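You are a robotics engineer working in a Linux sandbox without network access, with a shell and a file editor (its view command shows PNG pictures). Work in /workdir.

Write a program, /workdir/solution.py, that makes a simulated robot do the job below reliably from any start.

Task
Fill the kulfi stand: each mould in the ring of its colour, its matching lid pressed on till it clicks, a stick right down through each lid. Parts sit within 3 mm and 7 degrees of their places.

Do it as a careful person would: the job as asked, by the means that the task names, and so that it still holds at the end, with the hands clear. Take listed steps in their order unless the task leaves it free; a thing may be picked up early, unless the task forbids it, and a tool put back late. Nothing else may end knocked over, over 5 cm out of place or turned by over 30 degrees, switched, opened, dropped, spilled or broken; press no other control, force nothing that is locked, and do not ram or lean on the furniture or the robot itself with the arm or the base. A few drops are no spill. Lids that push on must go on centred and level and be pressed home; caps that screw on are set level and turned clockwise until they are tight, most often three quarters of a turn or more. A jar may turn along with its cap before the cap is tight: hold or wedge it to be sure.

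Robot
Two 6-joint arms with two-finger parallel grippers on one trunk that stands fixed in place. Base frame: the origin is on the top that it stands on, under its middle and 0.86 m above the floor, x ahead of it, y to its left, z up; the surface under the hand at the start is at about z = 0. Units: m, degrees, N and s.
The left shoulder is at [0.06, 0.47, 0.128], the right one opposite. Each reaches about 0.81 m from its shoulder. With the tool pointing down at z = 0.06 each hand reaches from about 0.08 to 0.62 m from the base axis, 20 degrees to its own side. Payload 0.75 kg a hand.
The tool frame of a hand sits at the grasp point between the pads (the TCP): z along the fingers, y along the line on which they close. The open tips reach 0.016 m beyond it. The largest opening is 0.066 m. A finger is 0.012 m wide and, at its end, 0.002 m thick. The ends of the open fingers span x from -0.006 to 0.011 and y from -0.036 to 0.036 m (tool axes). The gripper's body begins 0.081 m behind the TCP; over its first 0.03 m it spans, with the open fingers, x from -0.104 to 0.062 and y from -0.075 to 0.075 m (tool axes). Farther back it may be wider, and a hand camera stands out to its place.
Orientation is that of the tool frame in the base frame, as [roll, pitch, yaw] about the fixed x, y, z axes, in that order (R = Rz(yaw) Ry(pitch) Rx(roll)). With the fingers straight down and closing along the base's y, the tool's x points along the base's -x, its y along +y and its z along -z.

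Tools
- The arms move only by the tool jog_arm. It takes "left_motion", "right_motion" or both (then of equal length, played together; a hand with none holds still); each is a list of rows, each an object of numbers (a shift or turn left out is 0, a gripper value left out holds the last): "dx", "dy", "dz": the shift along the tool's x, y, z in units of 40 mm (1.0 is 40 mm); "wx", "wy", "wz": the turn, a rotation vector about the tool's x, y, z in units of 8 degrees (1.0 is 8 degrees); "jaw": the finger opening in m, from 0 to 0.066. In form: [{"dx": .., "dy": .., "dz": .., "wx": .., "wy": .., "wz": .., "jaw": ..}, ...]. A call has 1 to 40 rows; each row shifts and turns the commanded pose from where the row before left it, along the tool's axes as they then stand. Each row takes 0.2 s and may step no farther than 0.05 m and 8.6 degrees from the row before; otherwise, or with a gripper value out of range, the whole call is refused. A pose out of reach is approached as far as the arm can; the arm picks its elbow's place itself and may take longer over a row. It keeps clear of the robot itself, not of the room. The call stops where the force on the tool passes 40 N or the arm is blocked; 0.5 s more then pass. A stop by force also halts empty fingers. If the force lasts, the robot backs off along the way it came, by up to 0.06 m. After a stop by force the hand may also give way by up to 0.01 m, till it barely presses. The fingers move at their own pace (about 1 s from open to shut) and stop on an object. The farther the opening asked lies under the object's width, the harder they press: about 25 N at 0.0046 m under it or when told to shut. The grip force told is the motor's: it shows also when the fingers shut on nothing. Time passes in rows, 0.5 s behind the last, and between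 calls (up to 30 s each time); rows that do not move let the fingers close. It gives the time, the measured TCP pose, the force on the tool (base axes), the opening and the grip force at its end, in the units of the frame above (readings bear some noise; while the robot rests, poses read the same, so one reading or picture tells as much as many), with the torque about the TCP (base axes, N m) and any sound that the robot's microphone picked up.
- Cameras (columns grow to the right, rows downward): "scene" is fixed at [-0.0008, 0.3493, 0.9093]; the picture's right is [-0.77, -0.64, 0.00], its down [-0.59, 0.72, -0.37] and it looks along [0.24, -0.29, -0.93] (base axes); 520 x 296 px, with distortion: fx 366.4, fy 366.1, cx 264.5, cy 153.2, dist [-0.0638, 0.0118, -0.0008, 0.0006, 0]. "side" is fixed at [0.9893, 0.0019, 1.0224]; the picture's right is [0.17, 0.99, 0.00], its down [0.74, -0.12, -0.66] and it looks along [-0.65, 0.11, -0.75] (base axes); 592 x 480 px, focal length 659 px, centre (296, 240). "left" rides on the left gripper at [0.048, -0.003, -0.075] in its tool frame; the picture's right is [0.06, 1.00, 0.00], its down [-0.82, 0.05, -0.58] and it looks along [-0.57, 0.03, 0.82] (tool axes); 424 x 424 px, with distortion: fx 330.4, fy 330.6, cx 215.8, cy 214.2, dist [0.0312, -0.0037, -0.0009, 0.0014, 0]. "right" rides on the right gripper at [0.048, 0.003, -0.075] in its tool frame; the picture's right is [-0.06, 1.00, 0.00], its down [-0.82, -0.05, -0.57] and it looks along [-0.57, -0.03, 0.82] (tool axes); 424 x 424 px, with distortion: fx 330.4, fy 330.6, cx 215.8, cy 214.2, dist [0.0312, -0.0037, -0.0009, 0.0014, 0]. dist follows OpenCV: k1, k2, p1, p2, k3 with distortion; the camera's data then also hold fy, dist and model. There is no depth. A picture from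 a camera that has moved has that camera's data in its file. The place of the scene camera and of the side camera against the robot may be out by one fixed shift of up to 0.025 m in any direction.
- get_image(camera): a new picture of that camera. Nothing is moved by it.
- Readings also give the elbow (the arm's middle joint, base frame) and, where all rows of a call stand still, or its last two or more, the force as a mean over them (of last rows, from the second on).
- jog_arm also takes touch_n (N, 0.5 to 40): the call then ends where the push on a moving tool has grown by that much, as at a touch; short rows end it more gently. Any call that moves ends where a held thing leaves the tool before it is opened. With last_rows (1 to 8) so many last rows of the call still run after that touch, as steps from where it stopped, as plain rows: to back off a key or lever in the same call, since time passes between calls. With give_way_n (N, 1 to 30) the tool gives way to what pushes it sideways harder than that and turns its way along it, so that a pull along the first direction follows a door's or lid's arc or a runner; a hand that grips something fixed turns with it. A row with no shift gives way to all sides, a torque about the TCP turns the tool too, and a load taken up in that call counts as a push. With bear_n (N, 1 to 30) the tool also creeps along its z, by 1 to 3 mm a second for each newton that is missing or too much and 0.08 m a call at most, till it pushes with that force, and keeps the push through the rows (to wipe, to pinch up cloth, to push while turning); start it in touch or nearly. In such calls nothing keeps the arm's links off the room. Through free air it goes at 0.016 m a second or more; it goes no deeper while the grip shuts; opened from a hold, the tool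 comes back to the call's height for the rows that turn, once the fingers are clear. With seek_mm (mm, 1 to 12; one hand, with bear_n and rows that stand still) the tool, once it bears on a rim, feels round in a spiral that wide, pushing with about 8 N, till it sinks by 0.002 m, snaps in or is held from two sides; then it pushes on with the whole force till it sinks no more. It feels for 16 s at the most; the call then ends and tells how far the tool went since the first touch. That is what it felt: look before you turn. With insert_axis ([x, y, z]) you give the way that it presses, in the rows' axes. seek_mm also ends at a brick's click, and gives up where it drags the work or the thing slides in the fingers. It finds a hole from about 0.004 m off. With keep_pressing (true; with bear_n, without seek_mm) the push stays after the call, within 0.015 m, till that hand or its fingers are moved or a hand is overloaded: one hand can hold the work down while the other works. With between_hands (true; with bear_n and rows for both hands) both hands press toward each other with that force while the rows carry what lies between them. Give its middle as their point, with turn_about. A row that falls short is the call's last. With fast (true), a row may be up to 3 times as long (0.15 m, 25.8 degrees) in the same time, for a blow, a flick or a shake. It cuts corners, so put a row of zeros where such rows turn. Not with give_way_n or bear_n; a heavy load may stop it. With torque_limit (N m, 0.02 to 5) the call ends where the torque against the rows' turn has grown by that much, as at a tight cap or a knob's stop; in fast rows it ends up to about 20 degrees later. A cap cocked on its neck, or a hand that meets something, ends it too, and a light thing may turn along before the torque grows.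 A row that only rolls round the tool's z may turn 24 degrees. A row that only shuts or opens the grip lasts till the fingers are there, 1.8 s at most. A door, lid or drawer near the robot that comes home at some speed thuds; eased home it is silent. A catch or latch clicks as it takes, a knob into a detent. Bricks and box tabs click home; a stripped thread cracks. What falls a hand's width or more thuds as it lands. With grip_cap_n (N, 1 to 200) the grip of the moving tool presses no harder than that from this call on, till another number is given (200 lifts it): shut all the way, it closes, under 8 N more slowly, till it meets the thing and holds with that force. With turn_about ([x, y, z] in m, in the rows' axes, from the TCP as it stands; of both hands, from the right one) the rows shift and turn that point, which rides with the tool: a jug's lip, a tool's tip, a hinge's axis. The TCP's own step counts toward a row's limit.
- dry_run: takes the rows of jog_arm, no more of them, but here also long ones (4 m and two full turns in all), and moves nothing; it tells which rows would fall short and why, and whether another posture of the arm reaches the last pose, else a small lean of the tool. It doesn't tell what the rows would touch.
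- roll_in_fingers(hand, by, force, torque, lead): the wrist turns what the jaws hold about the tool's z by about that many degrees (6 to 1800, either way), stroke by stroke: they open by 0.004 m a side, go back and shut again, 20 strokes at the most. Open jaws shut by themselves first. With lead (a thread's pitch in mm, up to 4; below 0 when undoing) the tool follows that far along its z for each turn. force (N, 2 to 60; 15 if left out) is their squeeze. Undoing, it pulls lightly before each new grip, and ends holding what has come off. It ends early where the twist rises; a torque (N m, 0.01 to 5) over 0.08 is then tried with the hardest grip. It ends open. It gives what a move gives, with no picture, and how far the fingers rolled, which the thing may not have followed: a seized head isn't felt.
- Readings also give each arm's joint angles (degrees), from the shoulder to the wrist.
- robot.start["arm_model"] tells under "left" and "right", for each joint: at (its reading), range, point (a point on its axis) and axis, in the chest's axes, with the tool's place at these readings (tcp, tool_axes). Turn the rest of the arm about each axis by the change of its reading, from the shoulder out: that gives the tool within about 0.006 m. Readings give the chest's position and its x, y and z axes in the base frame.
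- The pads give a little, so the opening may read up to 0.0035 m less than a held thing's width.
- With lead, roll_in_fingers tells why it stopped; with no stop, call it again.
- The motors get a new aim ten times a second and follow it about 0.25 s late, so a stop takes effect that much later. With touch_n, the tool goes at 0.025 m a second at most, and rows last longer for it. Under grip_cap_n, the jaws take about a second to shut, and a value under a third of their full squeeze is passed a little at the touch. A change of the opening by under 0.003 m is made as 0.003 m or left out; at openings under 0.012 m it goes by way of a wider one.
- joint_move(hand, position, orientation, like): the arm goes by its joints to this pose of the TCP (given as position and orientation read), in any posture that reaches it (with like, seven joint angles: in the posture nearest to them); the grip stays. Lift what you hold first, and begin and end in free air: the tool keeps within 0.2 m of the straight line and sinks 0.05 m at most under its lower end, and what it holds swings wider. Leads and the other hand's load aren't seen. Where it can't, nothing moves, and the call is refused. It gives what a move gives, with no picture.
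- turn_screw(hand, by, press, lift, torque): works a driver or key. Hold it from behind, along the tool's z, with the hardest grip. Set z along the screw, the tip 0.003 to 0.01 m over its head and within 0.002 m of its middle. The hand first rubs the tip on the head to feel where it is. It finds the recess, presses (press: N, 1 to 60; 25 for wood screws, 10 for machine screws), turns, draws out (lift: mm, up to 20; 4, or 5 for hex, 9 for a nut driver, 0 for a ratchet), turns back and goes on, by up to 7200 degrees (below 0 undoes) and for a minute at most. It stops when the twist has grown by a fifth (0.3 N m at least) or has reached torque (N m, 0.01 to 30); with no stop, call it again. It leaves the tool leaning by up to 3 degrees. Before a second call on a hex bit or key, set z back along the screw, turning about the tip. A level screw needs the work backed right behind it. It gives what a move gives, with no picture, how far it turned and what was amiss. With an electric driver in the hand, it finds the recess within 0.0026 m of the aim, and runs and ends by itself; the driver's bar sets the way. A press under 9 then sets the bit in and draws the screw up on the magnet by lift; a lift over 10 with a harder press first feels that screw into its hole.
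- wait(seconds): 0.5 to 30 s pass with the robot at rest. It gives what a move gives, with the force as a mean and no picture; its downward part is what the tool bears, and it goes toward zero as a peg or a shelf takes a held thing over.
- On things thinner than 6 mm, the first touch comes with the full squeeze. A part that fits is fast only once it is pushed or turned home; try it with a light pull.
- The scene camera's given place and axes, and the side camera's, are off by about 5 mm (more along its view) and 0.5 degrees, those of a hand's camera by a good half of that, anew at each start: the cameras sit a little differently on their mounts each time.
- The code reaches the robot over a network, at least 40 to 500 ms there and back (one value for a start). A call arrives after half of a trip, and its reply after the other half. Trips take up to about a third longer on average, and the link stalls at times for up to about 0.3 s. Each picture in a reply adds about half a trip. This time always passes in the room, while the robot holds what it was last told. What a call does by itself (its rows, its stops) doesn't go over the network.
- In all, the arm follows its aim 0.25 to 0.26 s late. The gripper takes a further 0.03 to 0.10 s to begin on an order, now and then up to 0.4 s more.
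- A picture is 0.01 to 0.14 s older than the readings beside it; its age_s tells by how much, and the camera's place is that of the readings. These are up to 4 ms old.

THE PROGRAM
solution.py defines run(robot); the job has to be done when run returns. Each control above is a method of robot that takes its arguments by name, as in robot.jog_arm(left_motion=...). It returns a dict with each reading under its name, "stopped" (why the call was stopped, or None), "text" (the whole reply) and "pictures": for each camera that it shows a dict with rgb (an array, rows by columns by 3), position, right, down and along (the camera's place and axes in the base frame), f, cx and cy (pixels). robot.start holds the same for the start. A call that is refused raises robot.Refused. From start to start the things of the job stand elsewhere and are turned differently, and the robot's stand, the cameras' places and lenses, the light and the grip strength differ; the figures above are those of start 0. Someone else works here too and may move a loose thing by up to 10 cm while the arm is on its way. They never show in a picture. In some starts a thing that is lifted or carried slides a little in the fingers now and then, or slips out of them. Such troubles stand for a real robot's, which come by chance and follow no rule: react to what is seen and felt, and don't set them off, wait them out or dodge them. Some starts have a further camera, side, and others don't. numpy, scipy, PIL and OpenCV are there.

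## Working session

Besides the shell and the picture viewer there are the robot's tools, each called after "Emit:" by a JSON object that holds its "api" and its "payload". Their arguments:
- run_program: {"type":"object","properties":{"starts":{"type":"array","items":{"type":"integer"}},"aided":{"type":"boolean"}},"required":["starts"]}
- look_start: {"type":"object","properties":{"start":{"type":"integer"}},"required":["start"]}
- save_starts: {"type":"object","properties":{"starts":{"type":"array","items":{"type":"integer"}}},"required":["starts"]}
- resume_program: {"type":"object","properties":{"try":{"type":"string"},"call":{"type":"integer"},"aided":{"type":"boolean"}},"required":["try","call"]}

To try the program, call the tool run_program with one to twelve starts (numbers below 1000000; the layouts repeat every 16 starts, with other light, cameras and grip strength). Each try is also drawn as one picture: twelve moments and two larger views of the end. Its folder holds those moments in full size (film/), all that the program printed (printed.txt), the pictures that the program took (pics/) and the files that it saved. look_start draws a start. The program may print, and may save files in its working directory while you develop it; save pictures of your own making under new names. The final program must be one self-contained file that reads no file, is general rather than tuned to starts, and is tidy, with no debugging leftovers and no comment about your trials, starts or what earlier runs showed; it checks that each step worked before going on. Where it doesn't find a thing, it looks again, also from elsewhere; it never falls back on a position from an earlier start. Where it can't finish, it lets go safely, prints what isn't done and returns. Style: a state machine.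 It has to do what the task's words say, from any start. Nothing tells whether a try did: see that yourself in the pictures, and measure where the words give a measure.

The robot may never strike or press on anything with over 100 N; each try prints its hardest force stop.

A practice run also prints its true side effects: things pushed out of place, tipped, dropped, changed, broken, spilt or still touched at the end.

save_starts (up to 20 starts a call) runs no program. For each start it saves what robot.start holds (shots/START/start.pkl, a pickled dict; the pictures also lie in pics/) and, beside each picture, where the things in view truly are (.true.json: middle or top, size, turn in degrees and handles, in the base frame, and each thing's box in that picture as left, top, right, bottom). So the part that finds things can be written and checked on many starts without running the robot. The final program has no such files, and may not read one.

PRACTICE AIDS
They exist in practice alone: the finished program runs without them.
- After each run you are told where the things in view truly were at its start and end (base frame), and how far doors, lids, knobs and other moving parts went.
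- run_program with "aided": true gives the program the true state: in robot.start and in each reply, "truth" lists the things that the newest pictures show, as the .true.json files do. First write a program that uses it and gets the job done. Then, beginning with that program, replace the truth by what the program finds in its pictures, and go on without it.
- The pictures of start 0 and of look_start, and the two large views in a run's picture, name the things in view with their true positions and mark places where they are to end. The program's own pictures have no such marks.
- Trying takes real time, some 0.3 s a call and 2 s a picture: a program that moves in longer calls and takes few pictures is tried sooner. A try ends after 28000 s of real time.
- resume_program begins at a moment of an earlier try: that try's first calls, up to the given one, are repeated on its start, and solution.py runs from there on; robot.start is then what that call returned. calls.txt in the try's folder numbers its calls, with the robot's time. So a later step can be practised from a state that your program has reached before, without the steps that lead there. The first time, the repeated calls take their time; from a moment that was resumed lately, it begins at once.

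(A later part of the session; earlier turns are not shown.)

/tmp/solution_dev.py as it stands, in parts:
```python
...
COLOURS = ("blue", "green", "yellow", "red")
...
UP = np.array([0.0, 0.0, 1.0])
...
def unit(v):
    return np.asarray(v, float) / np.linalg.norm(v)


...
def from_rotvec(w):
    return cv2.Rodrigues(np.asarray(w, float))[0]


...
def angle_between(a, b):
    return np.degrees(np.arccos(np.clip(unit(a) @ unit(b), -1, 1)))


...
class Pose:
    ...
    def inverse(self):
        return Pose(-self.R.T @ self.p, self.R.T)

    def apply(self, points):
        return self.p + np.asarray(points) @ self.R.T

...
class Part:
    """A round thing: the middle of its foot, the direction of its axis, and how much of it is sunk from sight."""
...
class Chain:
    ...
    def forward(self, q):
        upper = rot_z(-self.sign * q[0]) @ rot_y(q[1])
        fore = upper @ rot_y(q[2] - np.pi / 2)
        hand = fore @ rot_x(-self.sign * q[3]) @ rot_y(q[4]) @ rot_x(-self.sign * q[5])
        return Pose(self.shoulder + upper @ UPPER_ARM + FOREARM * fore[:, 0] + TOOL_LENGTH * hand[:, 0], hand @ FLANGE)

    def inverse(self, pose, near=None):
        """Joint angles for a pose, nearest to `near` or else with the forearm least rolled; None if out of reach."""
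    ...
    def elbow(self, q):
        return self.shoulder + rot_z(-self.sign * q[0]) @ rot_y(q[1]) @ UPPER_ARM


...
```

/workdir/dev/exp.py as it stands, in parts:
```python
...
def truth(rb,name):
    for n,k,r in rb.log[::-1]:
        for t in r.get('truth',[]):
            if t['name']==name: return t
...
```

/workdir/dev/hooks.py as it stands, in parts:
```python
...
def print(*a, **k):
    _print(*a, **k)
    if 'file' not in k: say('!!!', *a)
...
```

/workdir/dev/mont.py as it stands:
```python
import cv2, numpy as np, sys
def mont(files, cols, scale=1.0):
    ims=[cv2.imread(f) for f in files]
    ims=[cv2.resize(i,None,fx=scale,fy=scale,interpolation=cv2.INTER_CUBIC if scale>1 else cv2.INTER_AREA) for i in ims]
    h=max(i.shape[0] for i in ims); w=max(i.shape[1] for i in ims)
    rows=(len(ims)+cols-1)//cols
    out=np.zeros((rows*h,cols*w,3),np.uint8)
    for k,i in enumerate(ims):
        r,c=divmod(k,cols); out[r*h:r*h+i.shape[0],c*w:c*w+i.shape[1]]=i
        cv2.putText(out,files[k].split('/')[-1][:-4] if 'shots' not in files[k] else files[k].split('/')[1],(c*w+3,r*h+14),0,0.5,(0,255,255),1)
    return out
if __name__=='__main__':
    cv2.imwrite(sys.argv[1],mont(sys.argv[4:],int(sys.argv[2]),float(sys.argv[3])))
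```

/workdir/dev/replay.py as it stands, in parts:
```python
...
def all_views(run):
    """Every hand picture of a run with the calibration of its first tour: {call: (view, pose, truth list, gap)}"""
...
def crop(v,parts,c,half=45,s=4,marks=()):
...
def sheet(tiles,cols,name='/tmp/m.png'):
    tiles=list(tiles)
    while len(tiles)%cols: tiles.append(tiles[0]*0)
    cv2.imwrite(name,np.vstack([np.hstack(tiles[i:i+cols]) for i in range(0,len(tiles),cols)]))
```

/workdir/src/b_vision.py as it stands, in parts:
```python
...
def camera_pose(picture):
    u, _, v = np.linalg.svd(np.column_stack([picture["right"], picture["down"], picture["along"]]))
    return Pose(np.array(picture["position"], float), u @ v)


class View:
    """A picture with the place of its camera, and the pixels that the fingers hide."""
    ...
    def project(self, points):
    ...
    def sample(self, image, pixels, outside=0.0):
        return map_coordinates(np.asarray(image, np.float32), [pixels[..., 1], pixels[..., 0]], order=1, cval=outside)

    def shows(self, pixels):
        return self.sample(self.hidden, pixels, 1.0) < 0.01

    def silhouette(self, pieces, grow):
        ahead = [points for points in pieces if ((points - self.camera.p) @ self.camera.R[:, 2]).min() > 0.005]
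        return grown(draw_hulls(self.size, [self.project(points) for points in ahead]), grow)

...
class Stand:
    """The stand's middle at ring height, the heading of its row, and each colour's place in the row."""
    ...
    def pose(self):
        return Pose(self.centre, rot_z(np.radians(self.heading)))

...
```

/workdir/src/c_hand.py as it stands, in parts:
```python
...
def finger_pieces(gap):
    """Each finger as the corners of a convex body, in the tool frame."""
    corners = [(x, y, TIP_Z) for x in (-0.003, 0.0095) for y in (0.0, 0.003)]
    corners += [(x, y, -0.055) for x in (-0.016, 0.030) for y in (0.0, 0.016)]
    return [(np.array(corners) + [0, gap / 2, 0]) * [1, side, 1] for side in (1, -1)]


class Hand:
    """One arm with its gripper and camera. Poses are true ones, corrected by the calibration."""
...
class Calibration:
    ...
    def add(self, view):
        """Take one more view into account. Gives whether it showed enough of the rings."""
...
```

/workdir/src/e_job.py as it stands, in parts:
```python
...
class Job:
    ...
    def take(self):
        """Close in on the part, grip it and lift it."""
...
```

View /tmp/m.png

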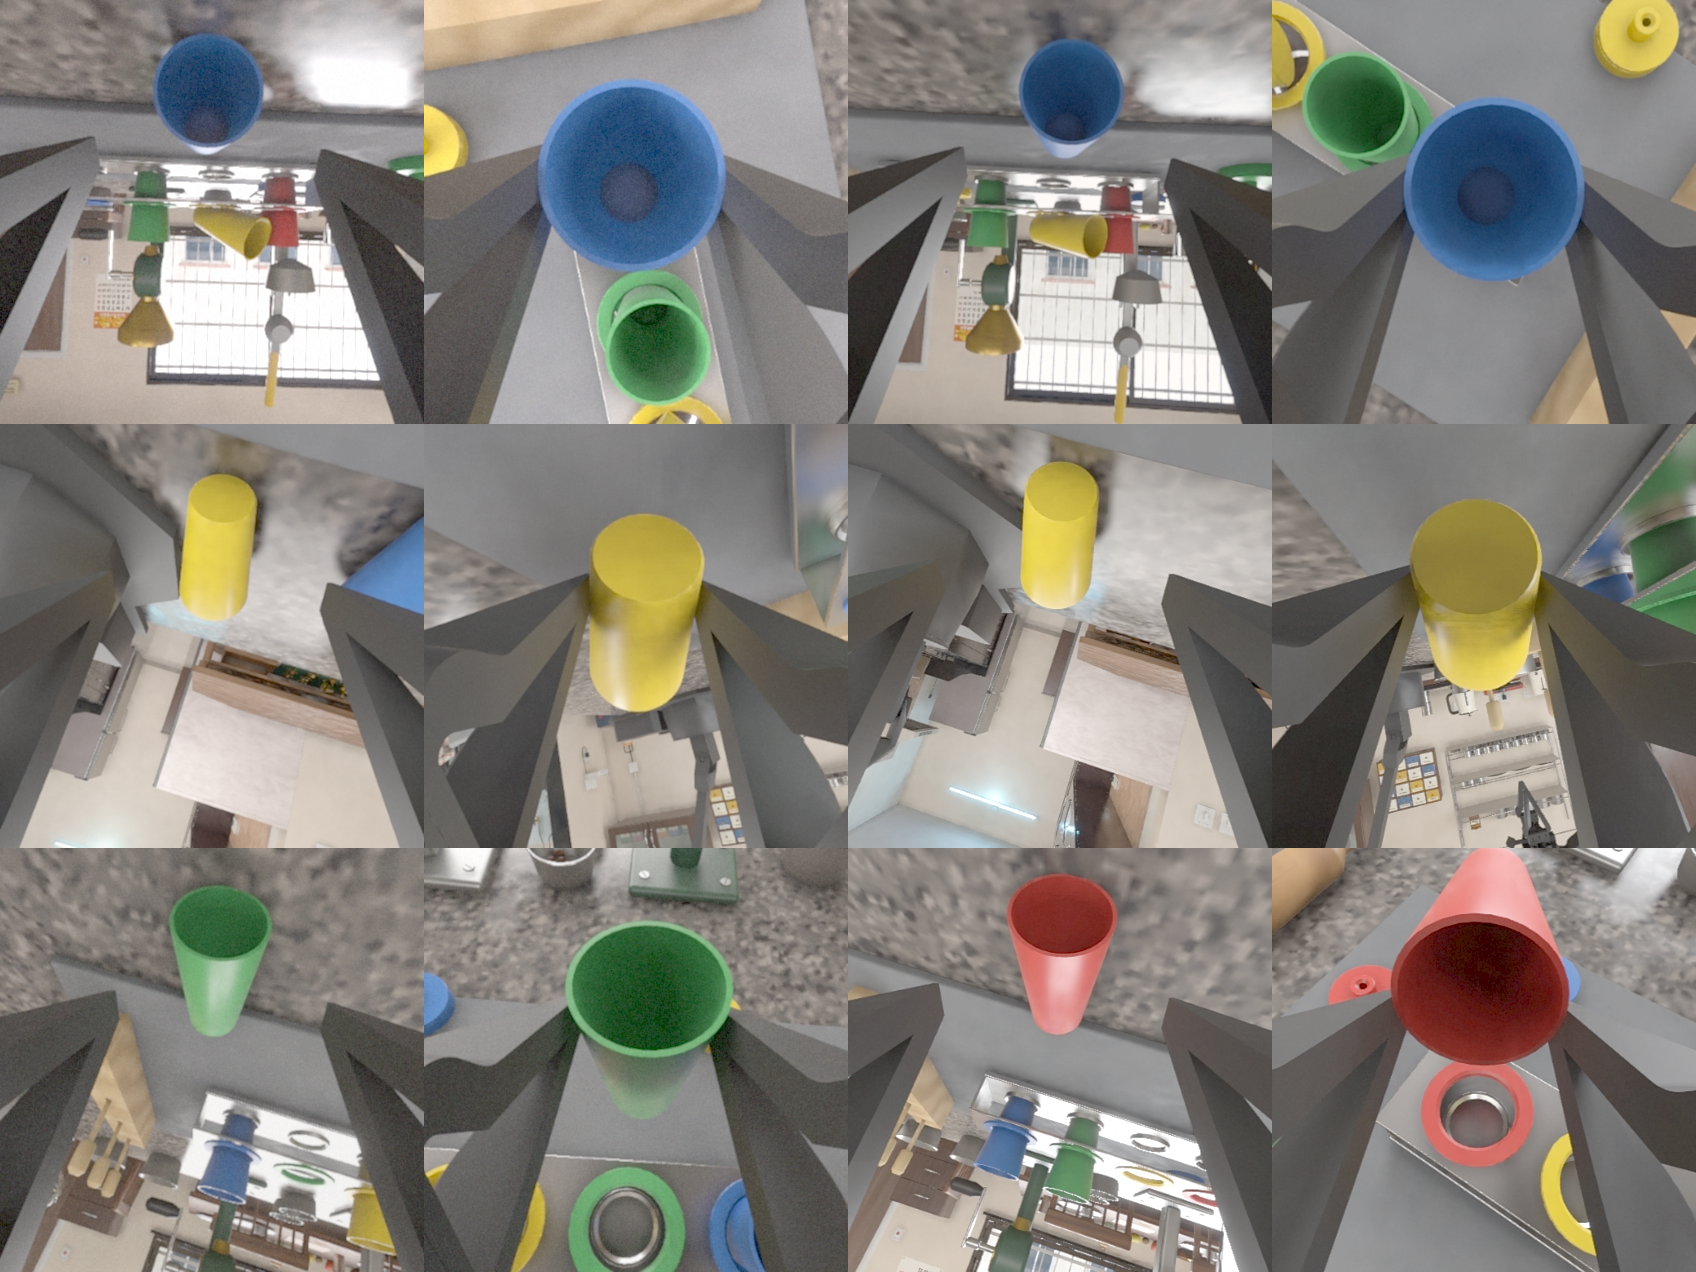

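```bash
cd /workdir && python3 dev/mont.py /tmp/m.png 4 0.56 runs/013_start4/a461* runs/013_start4/a463* runs/013_start5/a355* runs/013_start5/a357* $(for s in 0 11 5; do for n in $(grep 'cannot be made out' runs/013_start$s/log.txt | awk '{print $1}' | head -2); do ls runs/013_start$s/a$n*; done; done) runs/013_start7/a37[0-9]*set_down* runs/013_start1/a42[46]*
```

```text
(no output)
```

View /tmp/m.png

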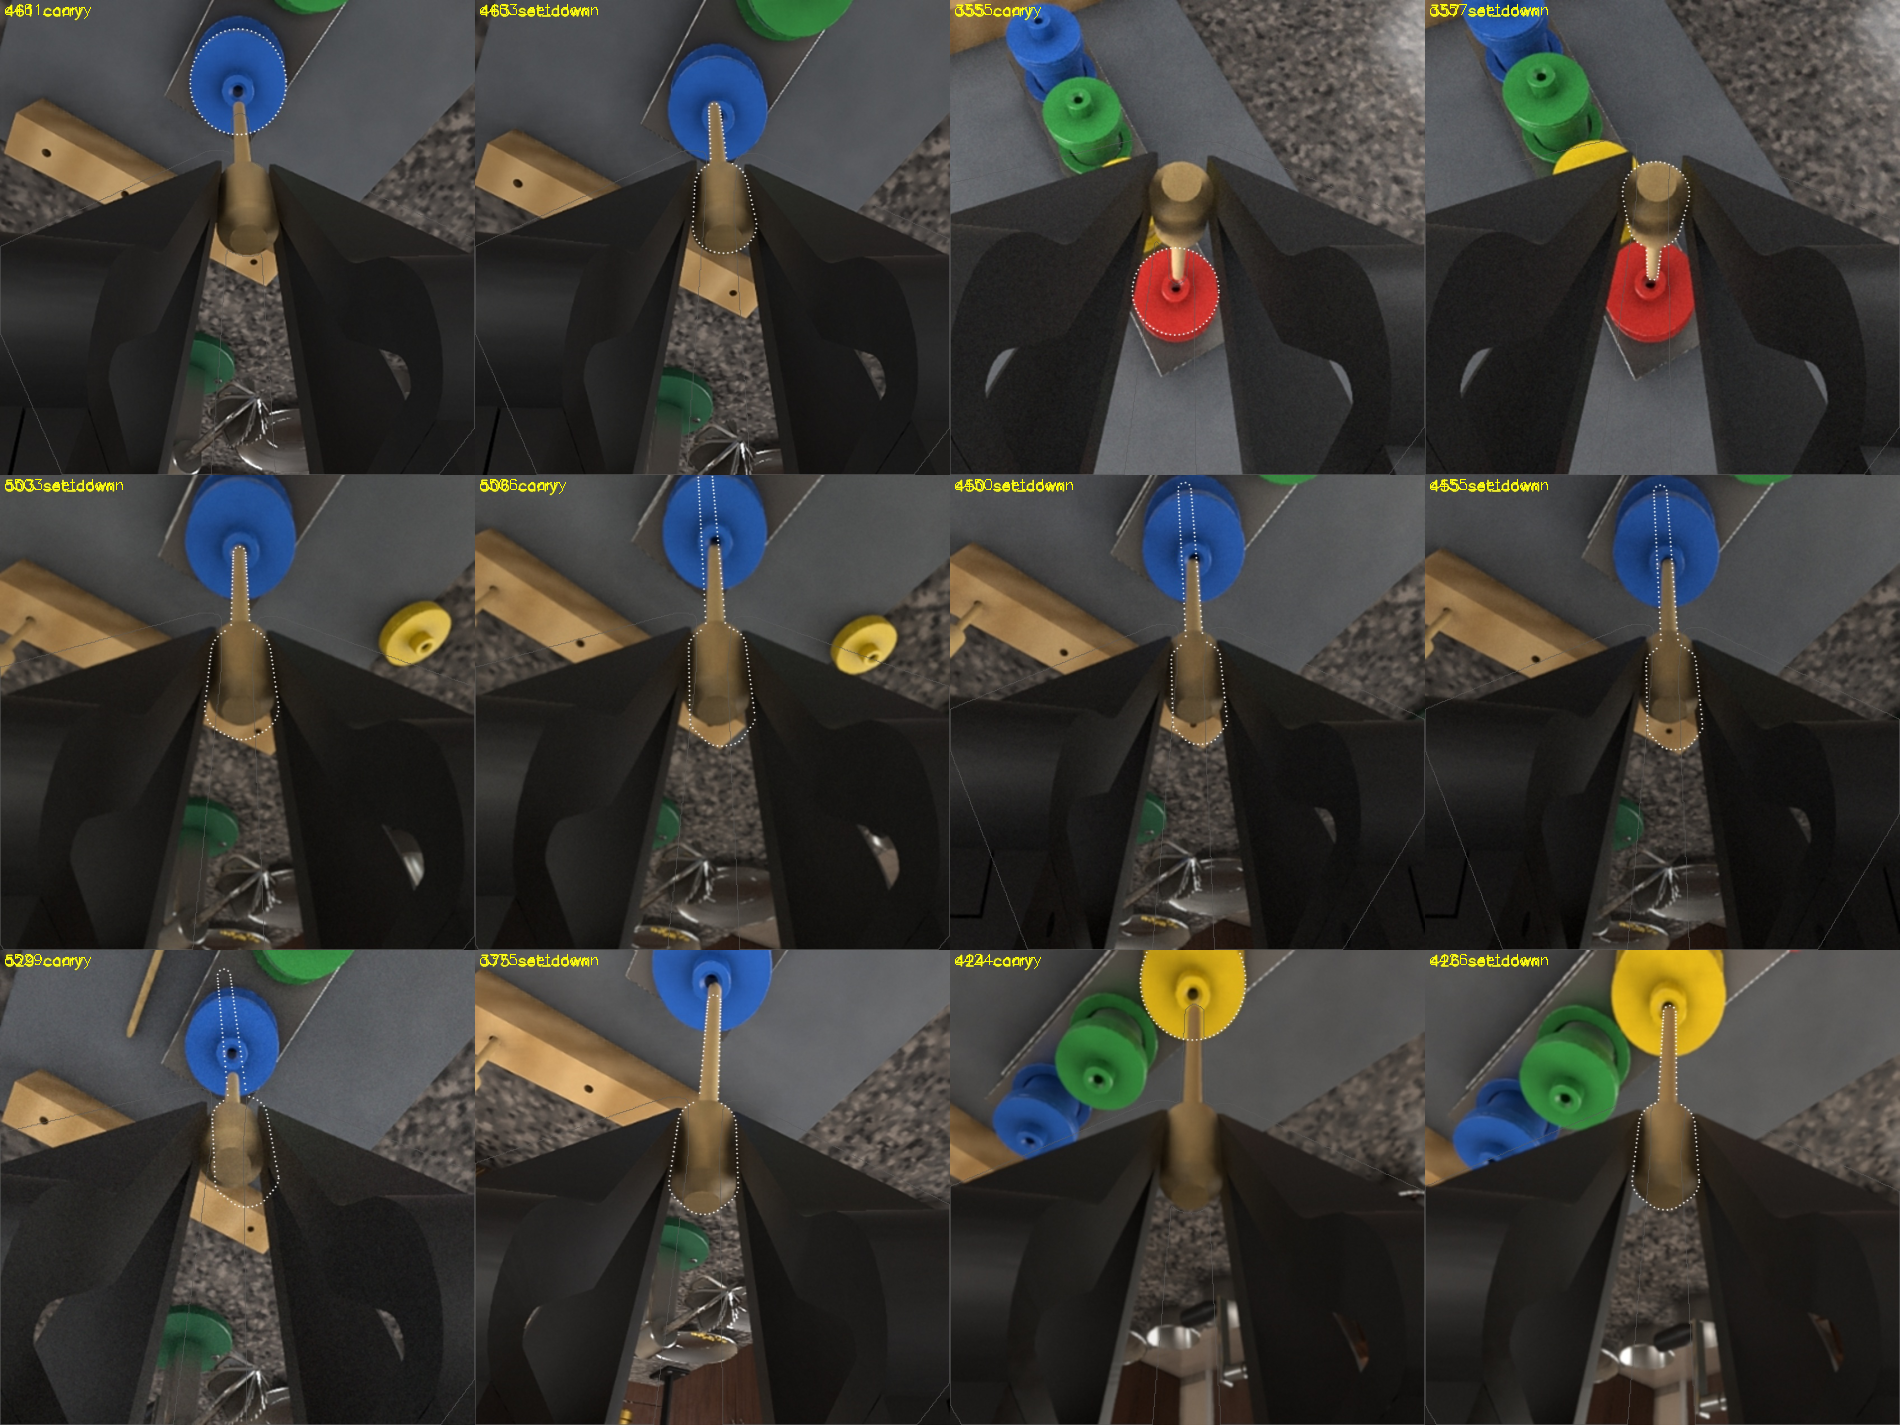

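```bash
cd /workdir/dev && cat > held.py <<'P'
"""Cache of the in-hand pictures of logged runs: python3 held.py RUN... ; load(kind)"""
from replay import *
import re,os,glob
def collect(run):
    J,V,log=all_views(run); L=open(f'/workdir/runs/{run}/log.txt').read().splitlines(); out=[]; state=step=None; seen=set(); held=None; take=0
    for l in L:
        w=l.split()
        if len(w)>3 and w[2].isupper() and w[2].isalpha() or 'SET_DOWN' in l:
            state=w[2]; m=re.search(r"\('(\w+)', '(\w+)'\)",l); step=m.groups() if m else None
            take+=state=='TAKE'
        m=re.search(r'fit (?:\w+ )?(\w+) mid \[(.*?)\] ax \[(.*?)\] moved \[(.*?)\] seen (\S+) q (\S+)',l)
        if m and state in('CARRY','SET_DOWN','APPROACH','CHECK','ALIGN') and m.group(1)==step[0] and int(w[0]) not in seen:
            n=int(w[0]); seen.add(n); v=V[n]; f=lambda s:np.array(s.split(),float)
            ax=unit(f(m.group(3))); p=Part(step[0],'wood' if step[0]=='stick' else step[1],f(m.group(2))/1000,ax); p.foot=p.foot-ax*p.height/2
            out.append(dict(run=run,n=n,state=state,step=step,take=take,part=p.__dict__,q=float(m.group(6)),pic=log[n][2]['pictures']['left'],camera=(v.camera.p,v.camera.R),pose=(v.pose.p,v.pose.R),gap=v.gap,truth=v.truth,stand=(J.stand.centre,J.stand.heading),off=J.off))
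    pickle.dump(out,open(f'/tmp/held_{run}.pkl','wb'))
def load(kind,states=('CARRY','SET_DOWN','ALIGN'),runs='*'):
    for f in sorted(glob.glob(f'/tmp/held_{runs}.pkl')):
        for d in pickle.load(open(f,'rb')):
            if d['step'][0]==kind and d['state'] in states:
                v=View(d['pic'],Pose(*d['camera'])); v.pose=Pose(*d['pose']); v.gap=d['gap']; v.n=f"{d['run'][9:]}:{d['n']}"; v.truth=d['truth']; v.d=d
                v.hidden=v.silhouette([v.pose.apply(p) for p in finger_pieces(v.gap)],7); v.part=Part(**d['part']); v.step=d['step']
                v.stand=Stand(d['stand'][0],d['stand'][1],dict(zip(COLOURS,[-1.5,-.5,.5,1.5])))
                yield v
if __name__=='__main__':
    for r in sys.argv[1:]: collect(r)
P
(python3 held.py 013_start0 013_start1 013_start3 013_start4 & python3 held.py 013_start5 013_start7 013_start8 013_start11; wait); cat > t_tip.py <<'P'
from held import *
vs=list(load('stick')); print(len(vs))
sheet([crop(v,[],v.part.foot,22,4,[(v.part.foot[None],(255,255,255))]) for v in vs[::2]][:66],11)
P
python3 t_tip.py
```

```text
118
```

View /tmp/m.png

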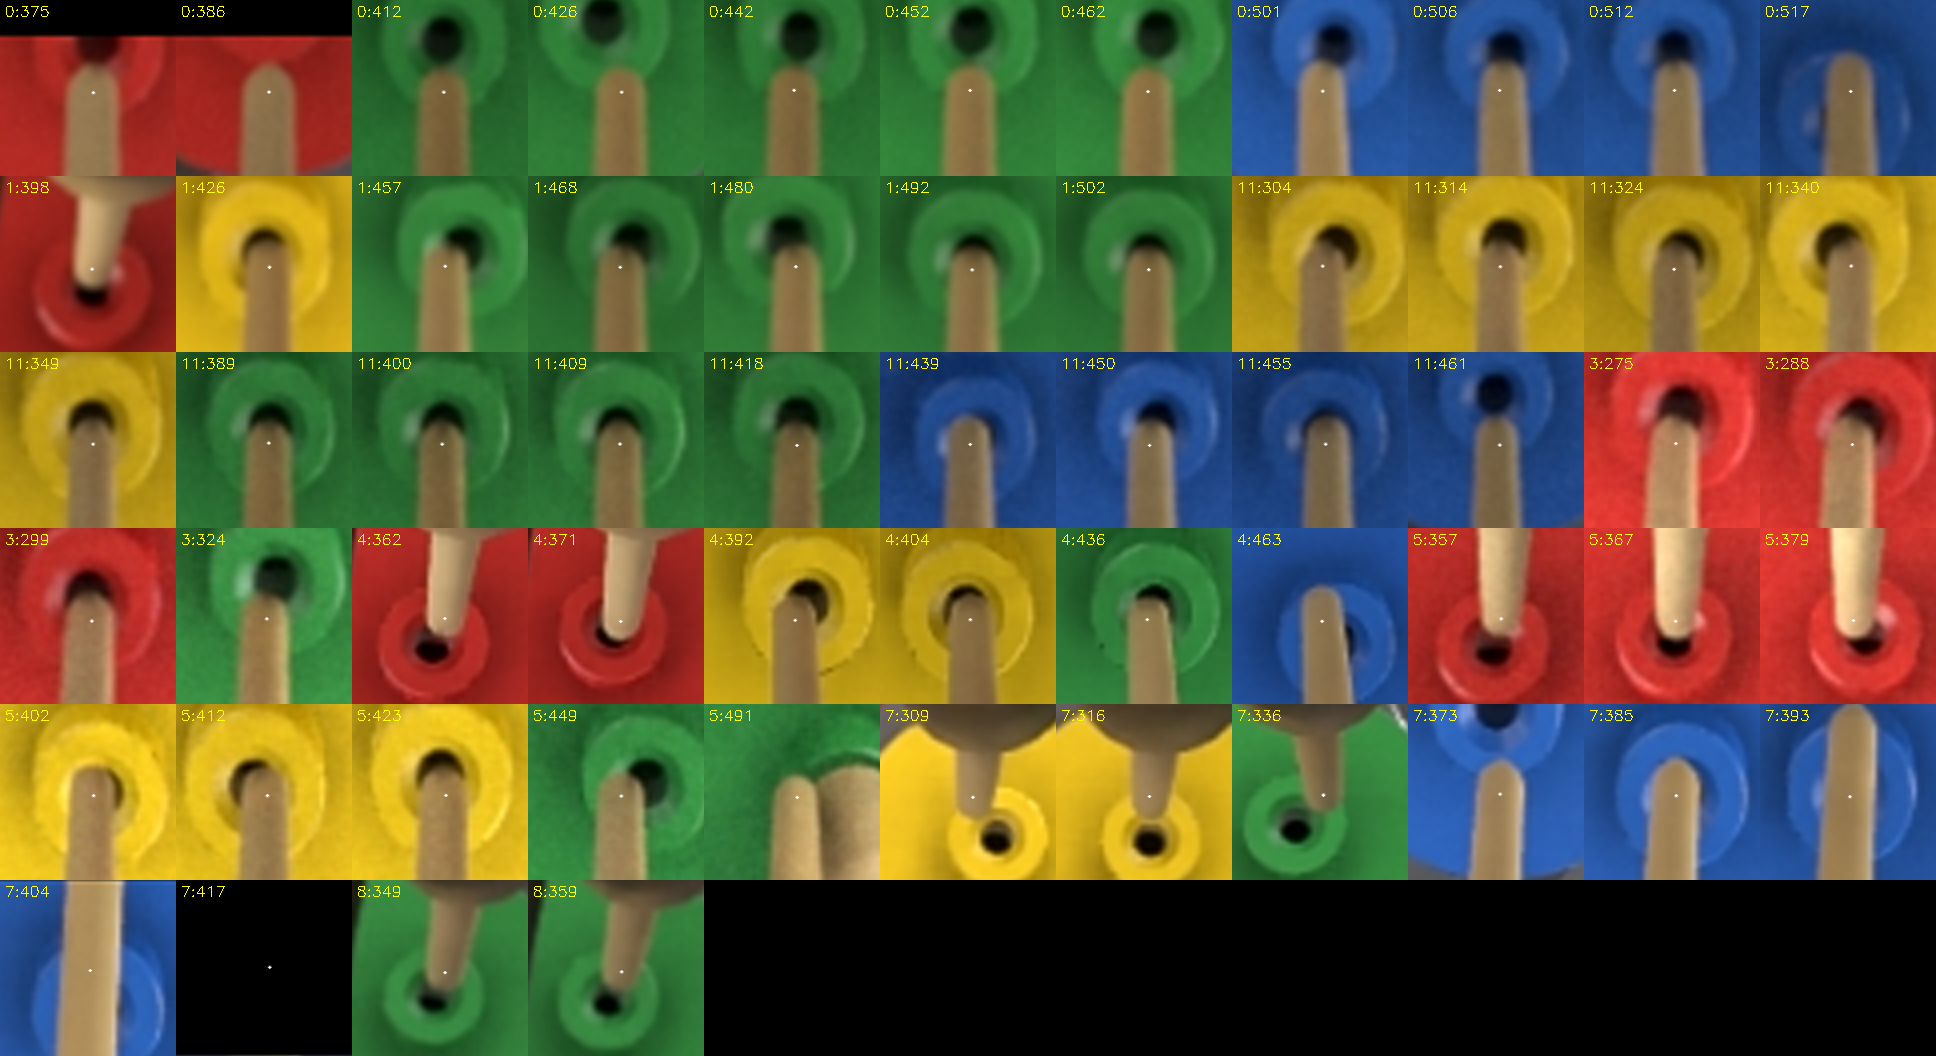

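```bash
cd /workdir && awk '$1>=454 && $1<=487' runs/013_start1/log.txt | awk '!/fit stick/ || !seen[$1]++' | cut -c1-150 | grep -v 'CARRY\|RECOVER\|SET_DOWN'; cd dev; cat > t_tip2.py <<'P'
from held import *
vs=[v for v in load('stick') if v.n in('0:375','0:386','7:373','7:375','7:404','7:406','0:373','7:396')]
sheet([crop(v,[],v.part.foot,30,7,[(v.part.foot[None],(255,255,255))]) for v in vs],4)
P
python3 t_tip2.py
```

```text
454  742      mv 19 [313.4 154.8 225. ] hd -60 ln 4 lead [-0.8  1.3  6.8] F [ 4.1 -4.9  1.4] gap 12.7 q [51, 6, 84, -3, 86, -11]
455  742     fit stick mid [311.4 157.4 185.2] ax [-0.6  1.4 57.3] moved [-0.8  1.   1.9] seen 0.51 q 0.91 | err [-1.4 -0.3  2.2] tilt 2/1
455  742     fit green lid mid [311.2 155.5  95.4] ax [-0.7 -0.6 57.3] moved [-0.6  0.3  0. ] seen 0.53 q 1.00 | err [-0.6 -0.2  0.4] tilt 1/0
456  744      mv 4 [311.2 151.8 207.4] hd -60 ln 3 lead [ 0.8 -0.2 -3.9] F [ 0.2 -0.1  2.3] gap 12.7 q 
457  744     fit stick mid [308.9 154.9 167.4] ax [-0.4  0.3 57.3] moved [-0.   0.1  0.1] seen 0.51 q 0.99 | err [-0.9  0.2  2.4] tilt 0/1
458  746      mv 2 [312.  152.2 205.8] hd -60 ln 3 lead [ 0.6  0.1 -1.8] F [-0.8  1.3  0.1] gap 12.7 q 
459  746      mv 2 [312.8 152.3 204.2] hd -60 ln 3 lead [ 0.8 -0.3 -0.2] F [-1.6  2.5 -1.3] gap 12.7 q 
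460  748      mv 2 [313.1 152.3 203.1] hd -60 ln 2 lead [ 0.9 -0.8  0.9] F [-2.1  2.8 -1.5] gap 12.7 q 
461  749      mv 2 [313.3 152.2 202.8] hd -60 ln 2 lead [ 1.1 -1.5  1.2] F [-2.4  2.6 -1.2] gap 12.7 q 
462  750      mv 2 [313.8 151.2 202.3] hd -60 ln 2 lead [ 0.8 -1.2  1.7] F [-2.3  3.1 -2.4] gap 12.7 q 
462  750     centred: miss [ 0.1 -0.2 81.8]
463  752      mv 9 [315.2 149.5 196.9] hd -60 ln 3 lead [-0.5  0.4 -3.2] F [ 0.  -0.7  2.7] gap 12.6 q [51, 8, 86, -3, 82, -11]
463  752     lowered: left 4.8 point [313.  152.9 102.8]
463  752 !!! set_down: the stick does not go in
464  755      mv 13 [315.5 149.3 306.5] hd -60 ln 3 lead [ 0.  -0.8  0.8] F [-4.   3.4 -4. ] gap 12.6 q [51, 11, 62, -3, 104, -11]
465  758      mv 8 [313.2 151.6 224.5] hd -52 ln 2 lead [-1.5  1.4  5.2] F [ 2.4 -4.   2.1] gap 12.6 q 
466  758     fit stick mid [309.6 155.1 184.8] ax [ 1.  -0.7 57.3] moved [-0.3  0.3  0. ] seen 0.52 q 1.00 | err [-1.2  0.4  2.8] tilt 1/3
466  758     fit green lid mid [311.6 156.3  95.5] ax [-0.7 -0.5 57.3] moved [0.4 0.8 0. ] seen 0.49 q 1.00 | err [-0.2 -0.4  0.5] tilt 1/0
467  759      mv 4 [313.9 152.  205.7] hd -52 ln 3 lead [-1.6  1.8  4.1] F [ 3.5 -4.   1.2] gap 12.6 q 
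468  759     fit stick mid [310.8 155.4 165.4] ax [ 0.1 -0.2 57.3] moved [-0.   0.1  0.1] seen 0.51 q 1.00 | err [-1.  -0.3  2.4] tilt 0/2
469  761      mv 2 [313.5 152.4 204.7] hd -52 ln 3 lead [-0.8  1.5  4.9] F [ 3.3 -4.1  0.6] gap 12.6 q 
470  762      mv 2 [314.  152.8 204.7] hd -52 ln 3 lead [-0.3  1.2  5. ] F [ 3.  -4.2  1.1] gap 12.6 q 
471  763      mv 2 [314.1 153.2 204.9] hd -52 ln 3 lead [0.1 0.5 4.8] F [ 1.  -2.5  1. ] gap 12.6 q 
472  764      mv 2 [314.1 153.3 205. ] hd -52 ln 3 lead [ 0.6 -0.1  4.7] F [ 1.5 -1.7  0.4] gap 12.6 q 
473  765      mv 2 [314.2 153.3 205.1] hd -52 ln 3 lead [ 1.  -0.8  4.6] F [ 0.9 -1.3 -0.5] gap 12.6 q 
474  766      mv 2 [314.3 153.2 205.4] hd -52 ln 3 lead [ 1.4 -1.3  4.3] F [-1.   0.8 -3.2] gap 12.6 q 
474  766     centred: miss [-0.3  0.6 84.9]
475  769      mv 11 [315.9 151.7 198.1] hd -52 ln 4 lead [-0.1  0.2 -1.8] F [ 1.9 -1.3  1.8] gap 12.6 q [51, 7, 87, -4, 81, -3]
475  769     lowered: left 6.0 point [313.5 154.4 103.9]
475  769 !!! set_down: the stick does not go in
476  772      mv 13 [315.2 152.9 308.4] hd -52 ln 4 lead [ 1.3 -2.  -1. ] F [-2.8  3.3 -3.3] gap 12.6 q [51, 9, 63, -4, 103, -3]
477  774      mv 8 [314.7 153.6 224.5] hd -55 ln 3 lead [-0.7  1.5  5.2] F [ 2.9 -4.6  2.2] gap 12.6 q 
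478  774     fit stick mid [312.  157.  184.9] ax [ 0.2 -0.3 57.3] moved [ 0.   0.  -0.1] seen 0.52 q 1.00 | err [-0.8  0.3  2.9] tilt 0/2
478  774     fit green lid mid [311.7 156.3  95.5] ax [-0.6 -0.6 57.3] moved [ 0.1 -0.   0. ] seen 0.49 q 1.00 | err [-0.1 -0.4  0.5] tilt 1/0
479  776      mv 4 [315.5 153.6 206.5] hd -55 ln 4 lead [-1.7  1.3  3.4] F [ 2.8 -3.9  1.5] gap 12.6 q 
480  776     fit stick mid [313.1 156.6 166.7] ax [-0.2  0.2 57.3] moved [-0.  0.  0.] seen 0.52 q 1.00 | err [-0.7 -0.1  2.7] tilt 0/1
481  777      mv 2 [315.1 153.8 205.8] hd -55 ln 3 lead [-2.2  1.2  4.2] F [ 3.6 -4.4  1.7] gap 12.6 q 
482  778      mv 2 [313.5 153.1 204.6] hd -55 ln 3 lead [-1.3  1.   5.4] F [ 3.2 -3.8  1.6] gap 12.6 q 
483  779      mv 2 [313.5 153.1 204.7] hd -55 ln 3 lead [-0.5  0.5  5.3] F [ 2.1 -2.   0. ] gap 12.6 q 
484  780      mv 2 [313.5 153.1 204.8] hd -55 ln 3 lead [0.2 0.1 5.2] F [-0.3  0.1 -1.4] gap 12.6 q 
485  781      mv 2 [313.5 153.  205. ] hd -55 ln 3 lead [ 0.9 -0.2  5. ] F [-0.2  0.5 -0.3] gap 12.6 q 
486  782      mv 2 [313.5 152.9 205.3] hd -55 ln 3 lead [ 1.6 -0.2  4.7] F [-0.3  1.6 -2. ] gap 12.6 q 
486  782     centred: miss [-0.8 -0.  84.7]
487  785      mv 11 [314.4 151.8 197.3] hd -55 ln 4 lead [ 0.7  0.7 -0.5] F [ 1.1 -2.1  1.7] gap 12.6 q [51, 7, 88, -4, 81, -6]
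487  785     lowered: left 5.1 point [312.4 154.5 103.1]
487  785 !!! set_down: the stick does not go in
```

View /tmp/m.png

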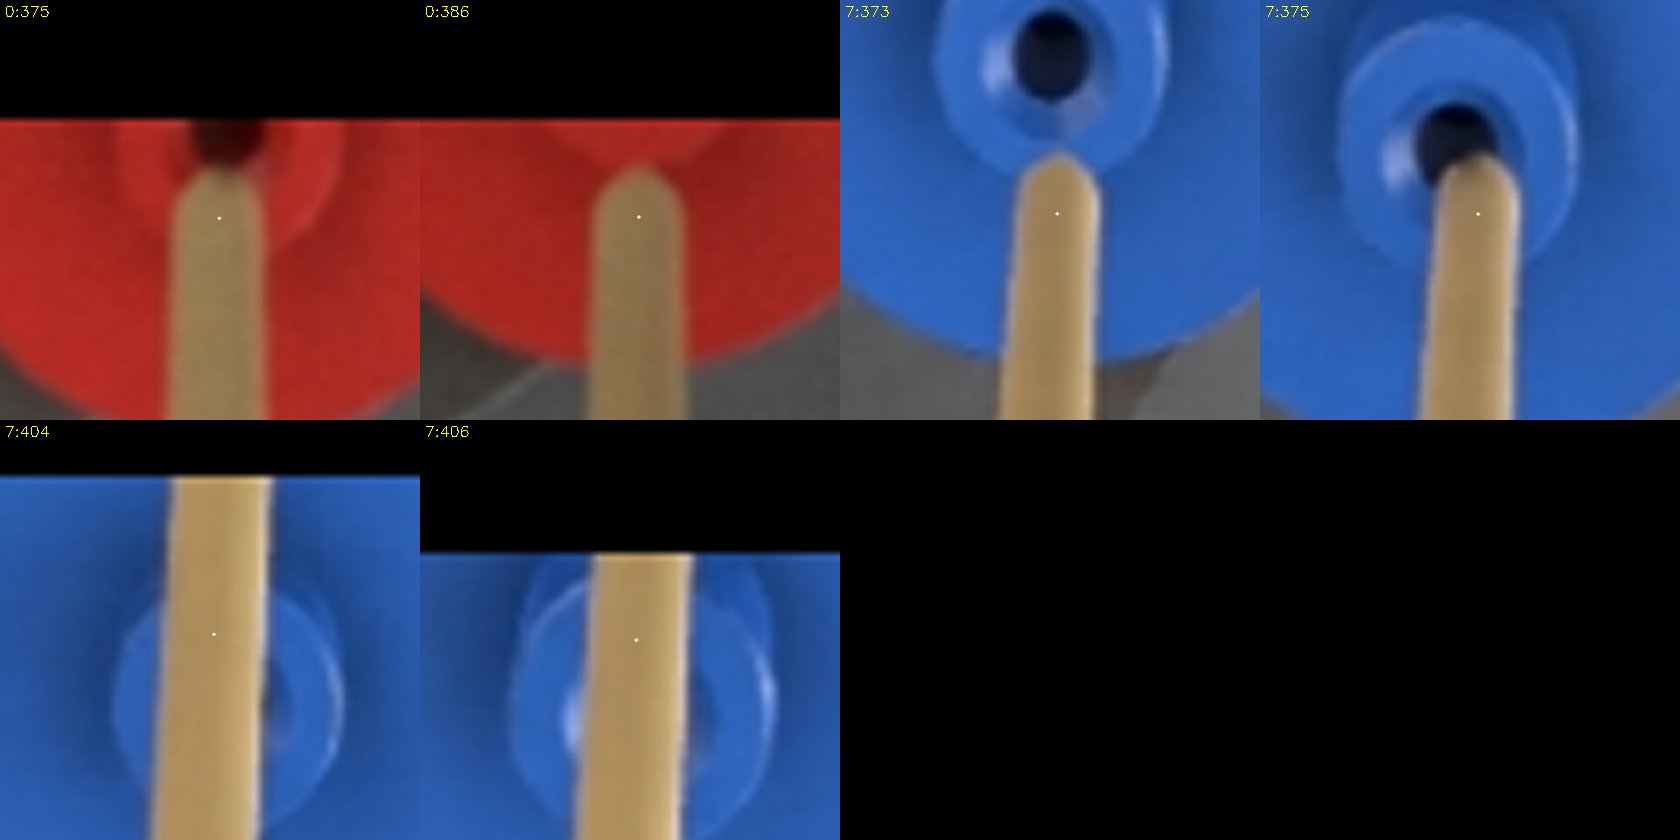

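```bash
cd /workdir/dev && cat > t_fric.py <<'P'
from exp import *
import glob
def data(run):
    log=pickle.load(open(run+'/log.pkl','rb'))
    class R: start=log[0][2]
    H=Hand(R,'left'); C=H.chain; cmd=C.forward(H.joints); q=H.joints; calls=[]
    for i,(n,k,r) in enumerate(log[1:],1):
        if n=='jog_arm' and 'left_motion' in k:
            if r['stopped'] or any('out of reach' in a for a in r): break
            rows=[]
            for w in k['left_motion']:
                cmd=cmd@Pose(0.04*np.array([w['dx'],w['dy'],w['dz']]),from_rotvec(np.radians(8)*np.array([w['wx'],w['wy'],w['wz']]))); rows.append(cmd)
            H.take(r); calls.append([i,rows,H.joints.copy(),H.force,None,'jaw' in k['left_motion'][0] and len(rows)==1])
        if n=='get_image' and calls:
            calls[-1][4]=C.inverse(camera_pose(r['pictures']['left'])@H.mount.inverse(),H.joints)
    return C,q,calls
def grav(C,q):
    # levers of height of wrist and tool
    f=lambda q:(lambda P:np.array([(P.p-0.2*P.R[:,2])[2]*0.6+C.elbow(q)[2]*0.6+(P.p-0.1*P.R[:,2])[2]]))(C.forward(q))[0]
    return np.array([f(q+1e-4*e)-f(q) for e in np.eye(6)])/1e-4
if __name__=='__main__':
  for run in sys.argv[1:]:
    C,q0,calls=data('/workdir/runs/'+run); calls=calls[:110]
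    G=np.array([grav(C,c[2]) for c in calls]); Q=np.array([c[2] for c in calls])
    E=Pose(np.zeros(3),np.eye(3)); cq=[];last=q0
    for c in calls:
        qs=[]
        for P in c[1]: last=C.inverse(E@P,last); qs.append(last)
        cq.append(np.array(qs))
    creep=np.array([c[4]-c[2] for c in calls if c[4] is not None])
    print(run,len(calls),'creep rms',np.degrees(np.sqrt((creep**2).mean(0)))*10,'(0.1deg)')
    # Jacobian of E
    JE=np.zeros((len(calls),6,6))
    for a in range(6):
        e=np.zeros(6); e[a]=1e-4; Ee=Pose(e[:3],from_rotvec(e[3:]))
        JE[:,:,a]=[(C.inverse(Ee@c[1][-1],s[-1])-s[-1])/1e-4 for c,s in zip(calls,cq)]
    def model(x):
        half,k,hg=x[:6],x[6:12],x[12:18]; q=q0.copy(); out=[]
        for s,g in zip(cq,G):
            h=np.abs(half+hg*np.abs(g))
            for c in s: q=np.clip(q,c-k*g-h,c-k*g+h)
            out.append(q)
        return np.array(out)+JE@x[18:]
    x0=np.r_[np.radians([.2,.45,.3,.05,.05,.05]),np.zeros(18)]
    s=least_squares(lambda x:np.r_[(model(x)-Q).ravel()*1000,x[6:18]*3],x0,loss='soft_l1',x_scale=1e-3)
    r=np.degrees(model(s.x)-Q)
    print('  half',np.degrees(s.x[:6]),'sag/lever',np.degrees(s.x[6:12]),'half/lever',np.degrees(s.x[12:18]),'E',s.x[18:21]*1000,np.degrees(s.x[21:]))
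    print('  med|res|',np.median(np.abs(r),0),'90%',np.percentile(np.abs(r),90,axis=0),'mean lever',np.abs(G).mean(0))
P
(python3 t_fric.py 013_start0 013_start1 013_start3 013_start4 > /tmp/p1.txt 2>&1 & python3 t_fric.py 013_start5 013_start7 013_start8 013_start11 > /tmp/p2.txt 2>&1; wait); cat /tmp/p1.txt /tmp/p2.txt | sed 's/  */ /g'
```

```text
013_start0 110 creep rms [0.61 0.52 0.77 0.73 0.77 1.05] (0.1deg)
 half [0.15 0.17 0.1 0.12 0.11 0.1 ] sag/lever [-0. 1.2 0.89 2.58 1.87 0. ] half/lever [0. 0.8 0.57 0.53 2.55 0. ] E [ 3.61 -0.93 1.02] [-0.21 -0.75 0.05]
 med|res| [0.09 0.12 0.15 0.1 0.16 0.16] 90% [0.23 0.37 0.38 0.23 0.32 0.5 ] mean lever [0. 0.57 0.44 0.01 0.01 0. ]
013_start1 110 creep rms [0.41 0.71 0.8 0.51 1.07 0.7 ] (0.1deg)
 half [ 0.13 0.22 -0.71 0.1 0.2 0.08] sag/lever [ 0. 1.1 0.92 -11.07 9.21 0. ] half/lever [ 0. 0.56 2.56 15.91 -0.16 -0. ] E [ 2.24 -2.9 3.4 ] [-0.42 -0.51 -0.01]
 med|res| [0.09 0.1 0.11 0.08 0.1 0.17] 90% [0.25 0.28 0.34 0.22 0.32 0.36] mean lever [0. 0.6 0.45 0.01 0. 0. ]
013_start3 54 creep rms [0.55 0.56 0.74 0.89 0.63 0.65] (0.1deg)
 half [0.1 0.36 0.44 0.11 0.17 0.08] sag/lever [ 0. 1.2 0.79 4.67 1.08 -0. ] half/lever [-0. 0.45 -0.21 0.4 0.01 -0. ] E [ 3.74 -1.73 1.14] [-0.36 -0.8 0.06]
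 med|res| [0.1 0.09 0.13 0.07 0.15 0.11] 90% [0.26 0.31 0.34 0.17 0.31 0.35] mean lever [0. 0.62 0.43 0.01 0.02 0. ]
013_start4 90 creep rms [0.85 0.6 0.85 1.09 0.88 1.5 ] (0.1deg)
 half [0.13 0.08 0.85 0.07 0.18 0.21] sag/lever [ 0. 1.42 0.88 -15.06 2.37 -0. ] half/lever [ 0. 0.84 -1.14 21.26 -2.91 -0. ] E [ 2.78 -1.11 3.3 ] [-0.56 -0.79 -0.13]
 med|res| [0.06 0.1 0.1 0.08 0.14 0.1 ] 90% [0.2 0.24 0.25 0.22 0.27 0.26] mean lever [0. 0.62 0.44 0. 0.01 0. ]
013_start5 92 creep rms [0.53 0.57 0.67 0.43 0.52 0.73] (0.1deg)
 half [0.13 0.08 0.2 0.07 0.14 0.1 ] sag/lever [-0. 1.25 1.3 -0.37 4.03 -0. ] half/lever [ 0. 0.9 0.43 8.01 -0.8 -0. ] E [ 3.2 -3.64 4.43] [-0.57 -0.68 0.07]
 med|res| [0.09 0.1 0.09 0.08 0.08 0.1 ] 90% [0.24 0.22 0.23 0.2 0.27 0.29] mean lever [0. 0.61 0.45 0. 0. 0. ]
013_start7 110 creep rms [0.81 1.18 1.84 0.82 1.09 1.44] (0.1deg)
 half [ 0.08 0.25 -0.08 0.07 0.24 0.15] sag/lever [-0. 0.93 1.26 6.16 -0.32 0. ] half/lever [ 0. 0.65 1.01 0.69 -0.48 0. ] E [ 4.76 -4.17 0.96] [-0.48 -0.9 0.1 ]
 med|res| [0.08 0.12 0.16 0.1 0.2 0.16] 90% [0.24 0.29 0.44 0.3 0.44 0.48] mean lever [0. 0.62 0.42 0.02 0.03 0. ]
013_start8 81 creep rms [0.78 0.88 0.91 0.6 0.83 1.02] (0.1deg)
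 half [ 0.12 0.24 0.02 0.12 0.11 -0.15] sag/lever [-0. 1.16 1.04 3.74 1.24 0. ] half/lever [-0. 0.51 0.71 -0.79 1.89 0. ] E [ 4.65 -2.27 1.61] [-0.28 -0.78 0.12]
 med|res| [0.07 0.16 0.16 0.07 0.15 0.15] 90% [0.24 0.35 0.41 0.2 0.32 0.32] mean lever [0. 0.59 0.42 0.01 0.02 0. ]
013_start11 85 creep rms [0.87 0.7 0.68 0.94 1.13 1.03] (0.1deg)
 half [ 0.18 0.15 -0.38 0.12 0.26 0.17] sag/lever [0. 1.17 1.12 2.95 9.43 0. ] half/lever [ 0. 0.7 1.97 2.04 -6.93 -0. ] E [ 4.27 -0.66 1.77] [-0.26 -0.76 -0.06]
 med|res| [0.08 0.07 0.11 0.08 0.13 0.13] 90% [0.19 0.18 0.25 0.22 0.31 0.32] mean lever [0. 0.6 0.45 0. 0. 0. ]
```

```bash
cd /workdir/dev && cat > t_floor.py <<'P'
from held import *
vs=[v for v in load('mould')]
for n,c in (('3:76',(207,187)),('3:137',(205,194)),('8:177',(213,196))):
    v=[u for u in vs if u.n==n][0]; t=np.arange(48)*2*np.pi/48
    print(n)
    for ch in range(3): print('  ',np.array([v.sample(v.rgb[...,ch],np.array(c)+r*np.c_[np.cos(t),np.sin(t)]).mean() for r in range(16,42,2)]).round().astype(int).tolist())
# views from above into upright red and green moulds
tiles=[]
for run in ('013_start0','013_start4','013_start5','013_start11'):
    J,V,log=all_views(run)
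    for col in ('red','green','blue'):
        best=None
        for n,v in V.items():
            t=v.truth.get(f'{col} kulfi mould')
            if t is None or t['tilt']>5 or n>140: continue
            c=np.array(t['centre'])+J.off; a=angle_between(v.camera.p-c,UP); q=v.project(c)
            if v.shows(q[None])[0] and 30<q.min() and q.max()<390 and (best is None or a<best[0]): best=(a,v,c)
        if best:
            im=crop(best[1],[],best[2],40,3); tiles.append(np.uint8(255*(im/255)**0.5))
sheet(tiles,6)
P
python3 t_floor.py
```

```text
3:76
   [57, 55, 53, 51, 49, 47, 47, 64, 77, 81, 84, 85, 86]
   [42, 40, 39, 37, 36, 34, 34, 46, 56, 58, 60, 61, 62]
   [13, 12, 11, 10, 9, 8, 5, 5, 4, 2, 2, 2, 2]
3:137
   [19, 18, 17, 15, 14, 12, 10, 8, 7, 7, 7, 7, 7]
   [25, 24, 23, 21, 20, 19, 20, 22, 25, 26, 27, 27, 27]
   [45, 44, 42, 40, 38, 37, 42, 50, 56, 59, 61, 61, 61]
8:177
   [7, 7, 6, 5, 5, 4, 4, 4, 3, 3, 4, 4, 4]
   [14, 13, 12, 11, 11, 10, 11, 14, 15, 16, 17, 17, 17]
   [30, 29, 28, 27, 26, 26, 29, 36, 38, 40, 41, 42, 43]
```

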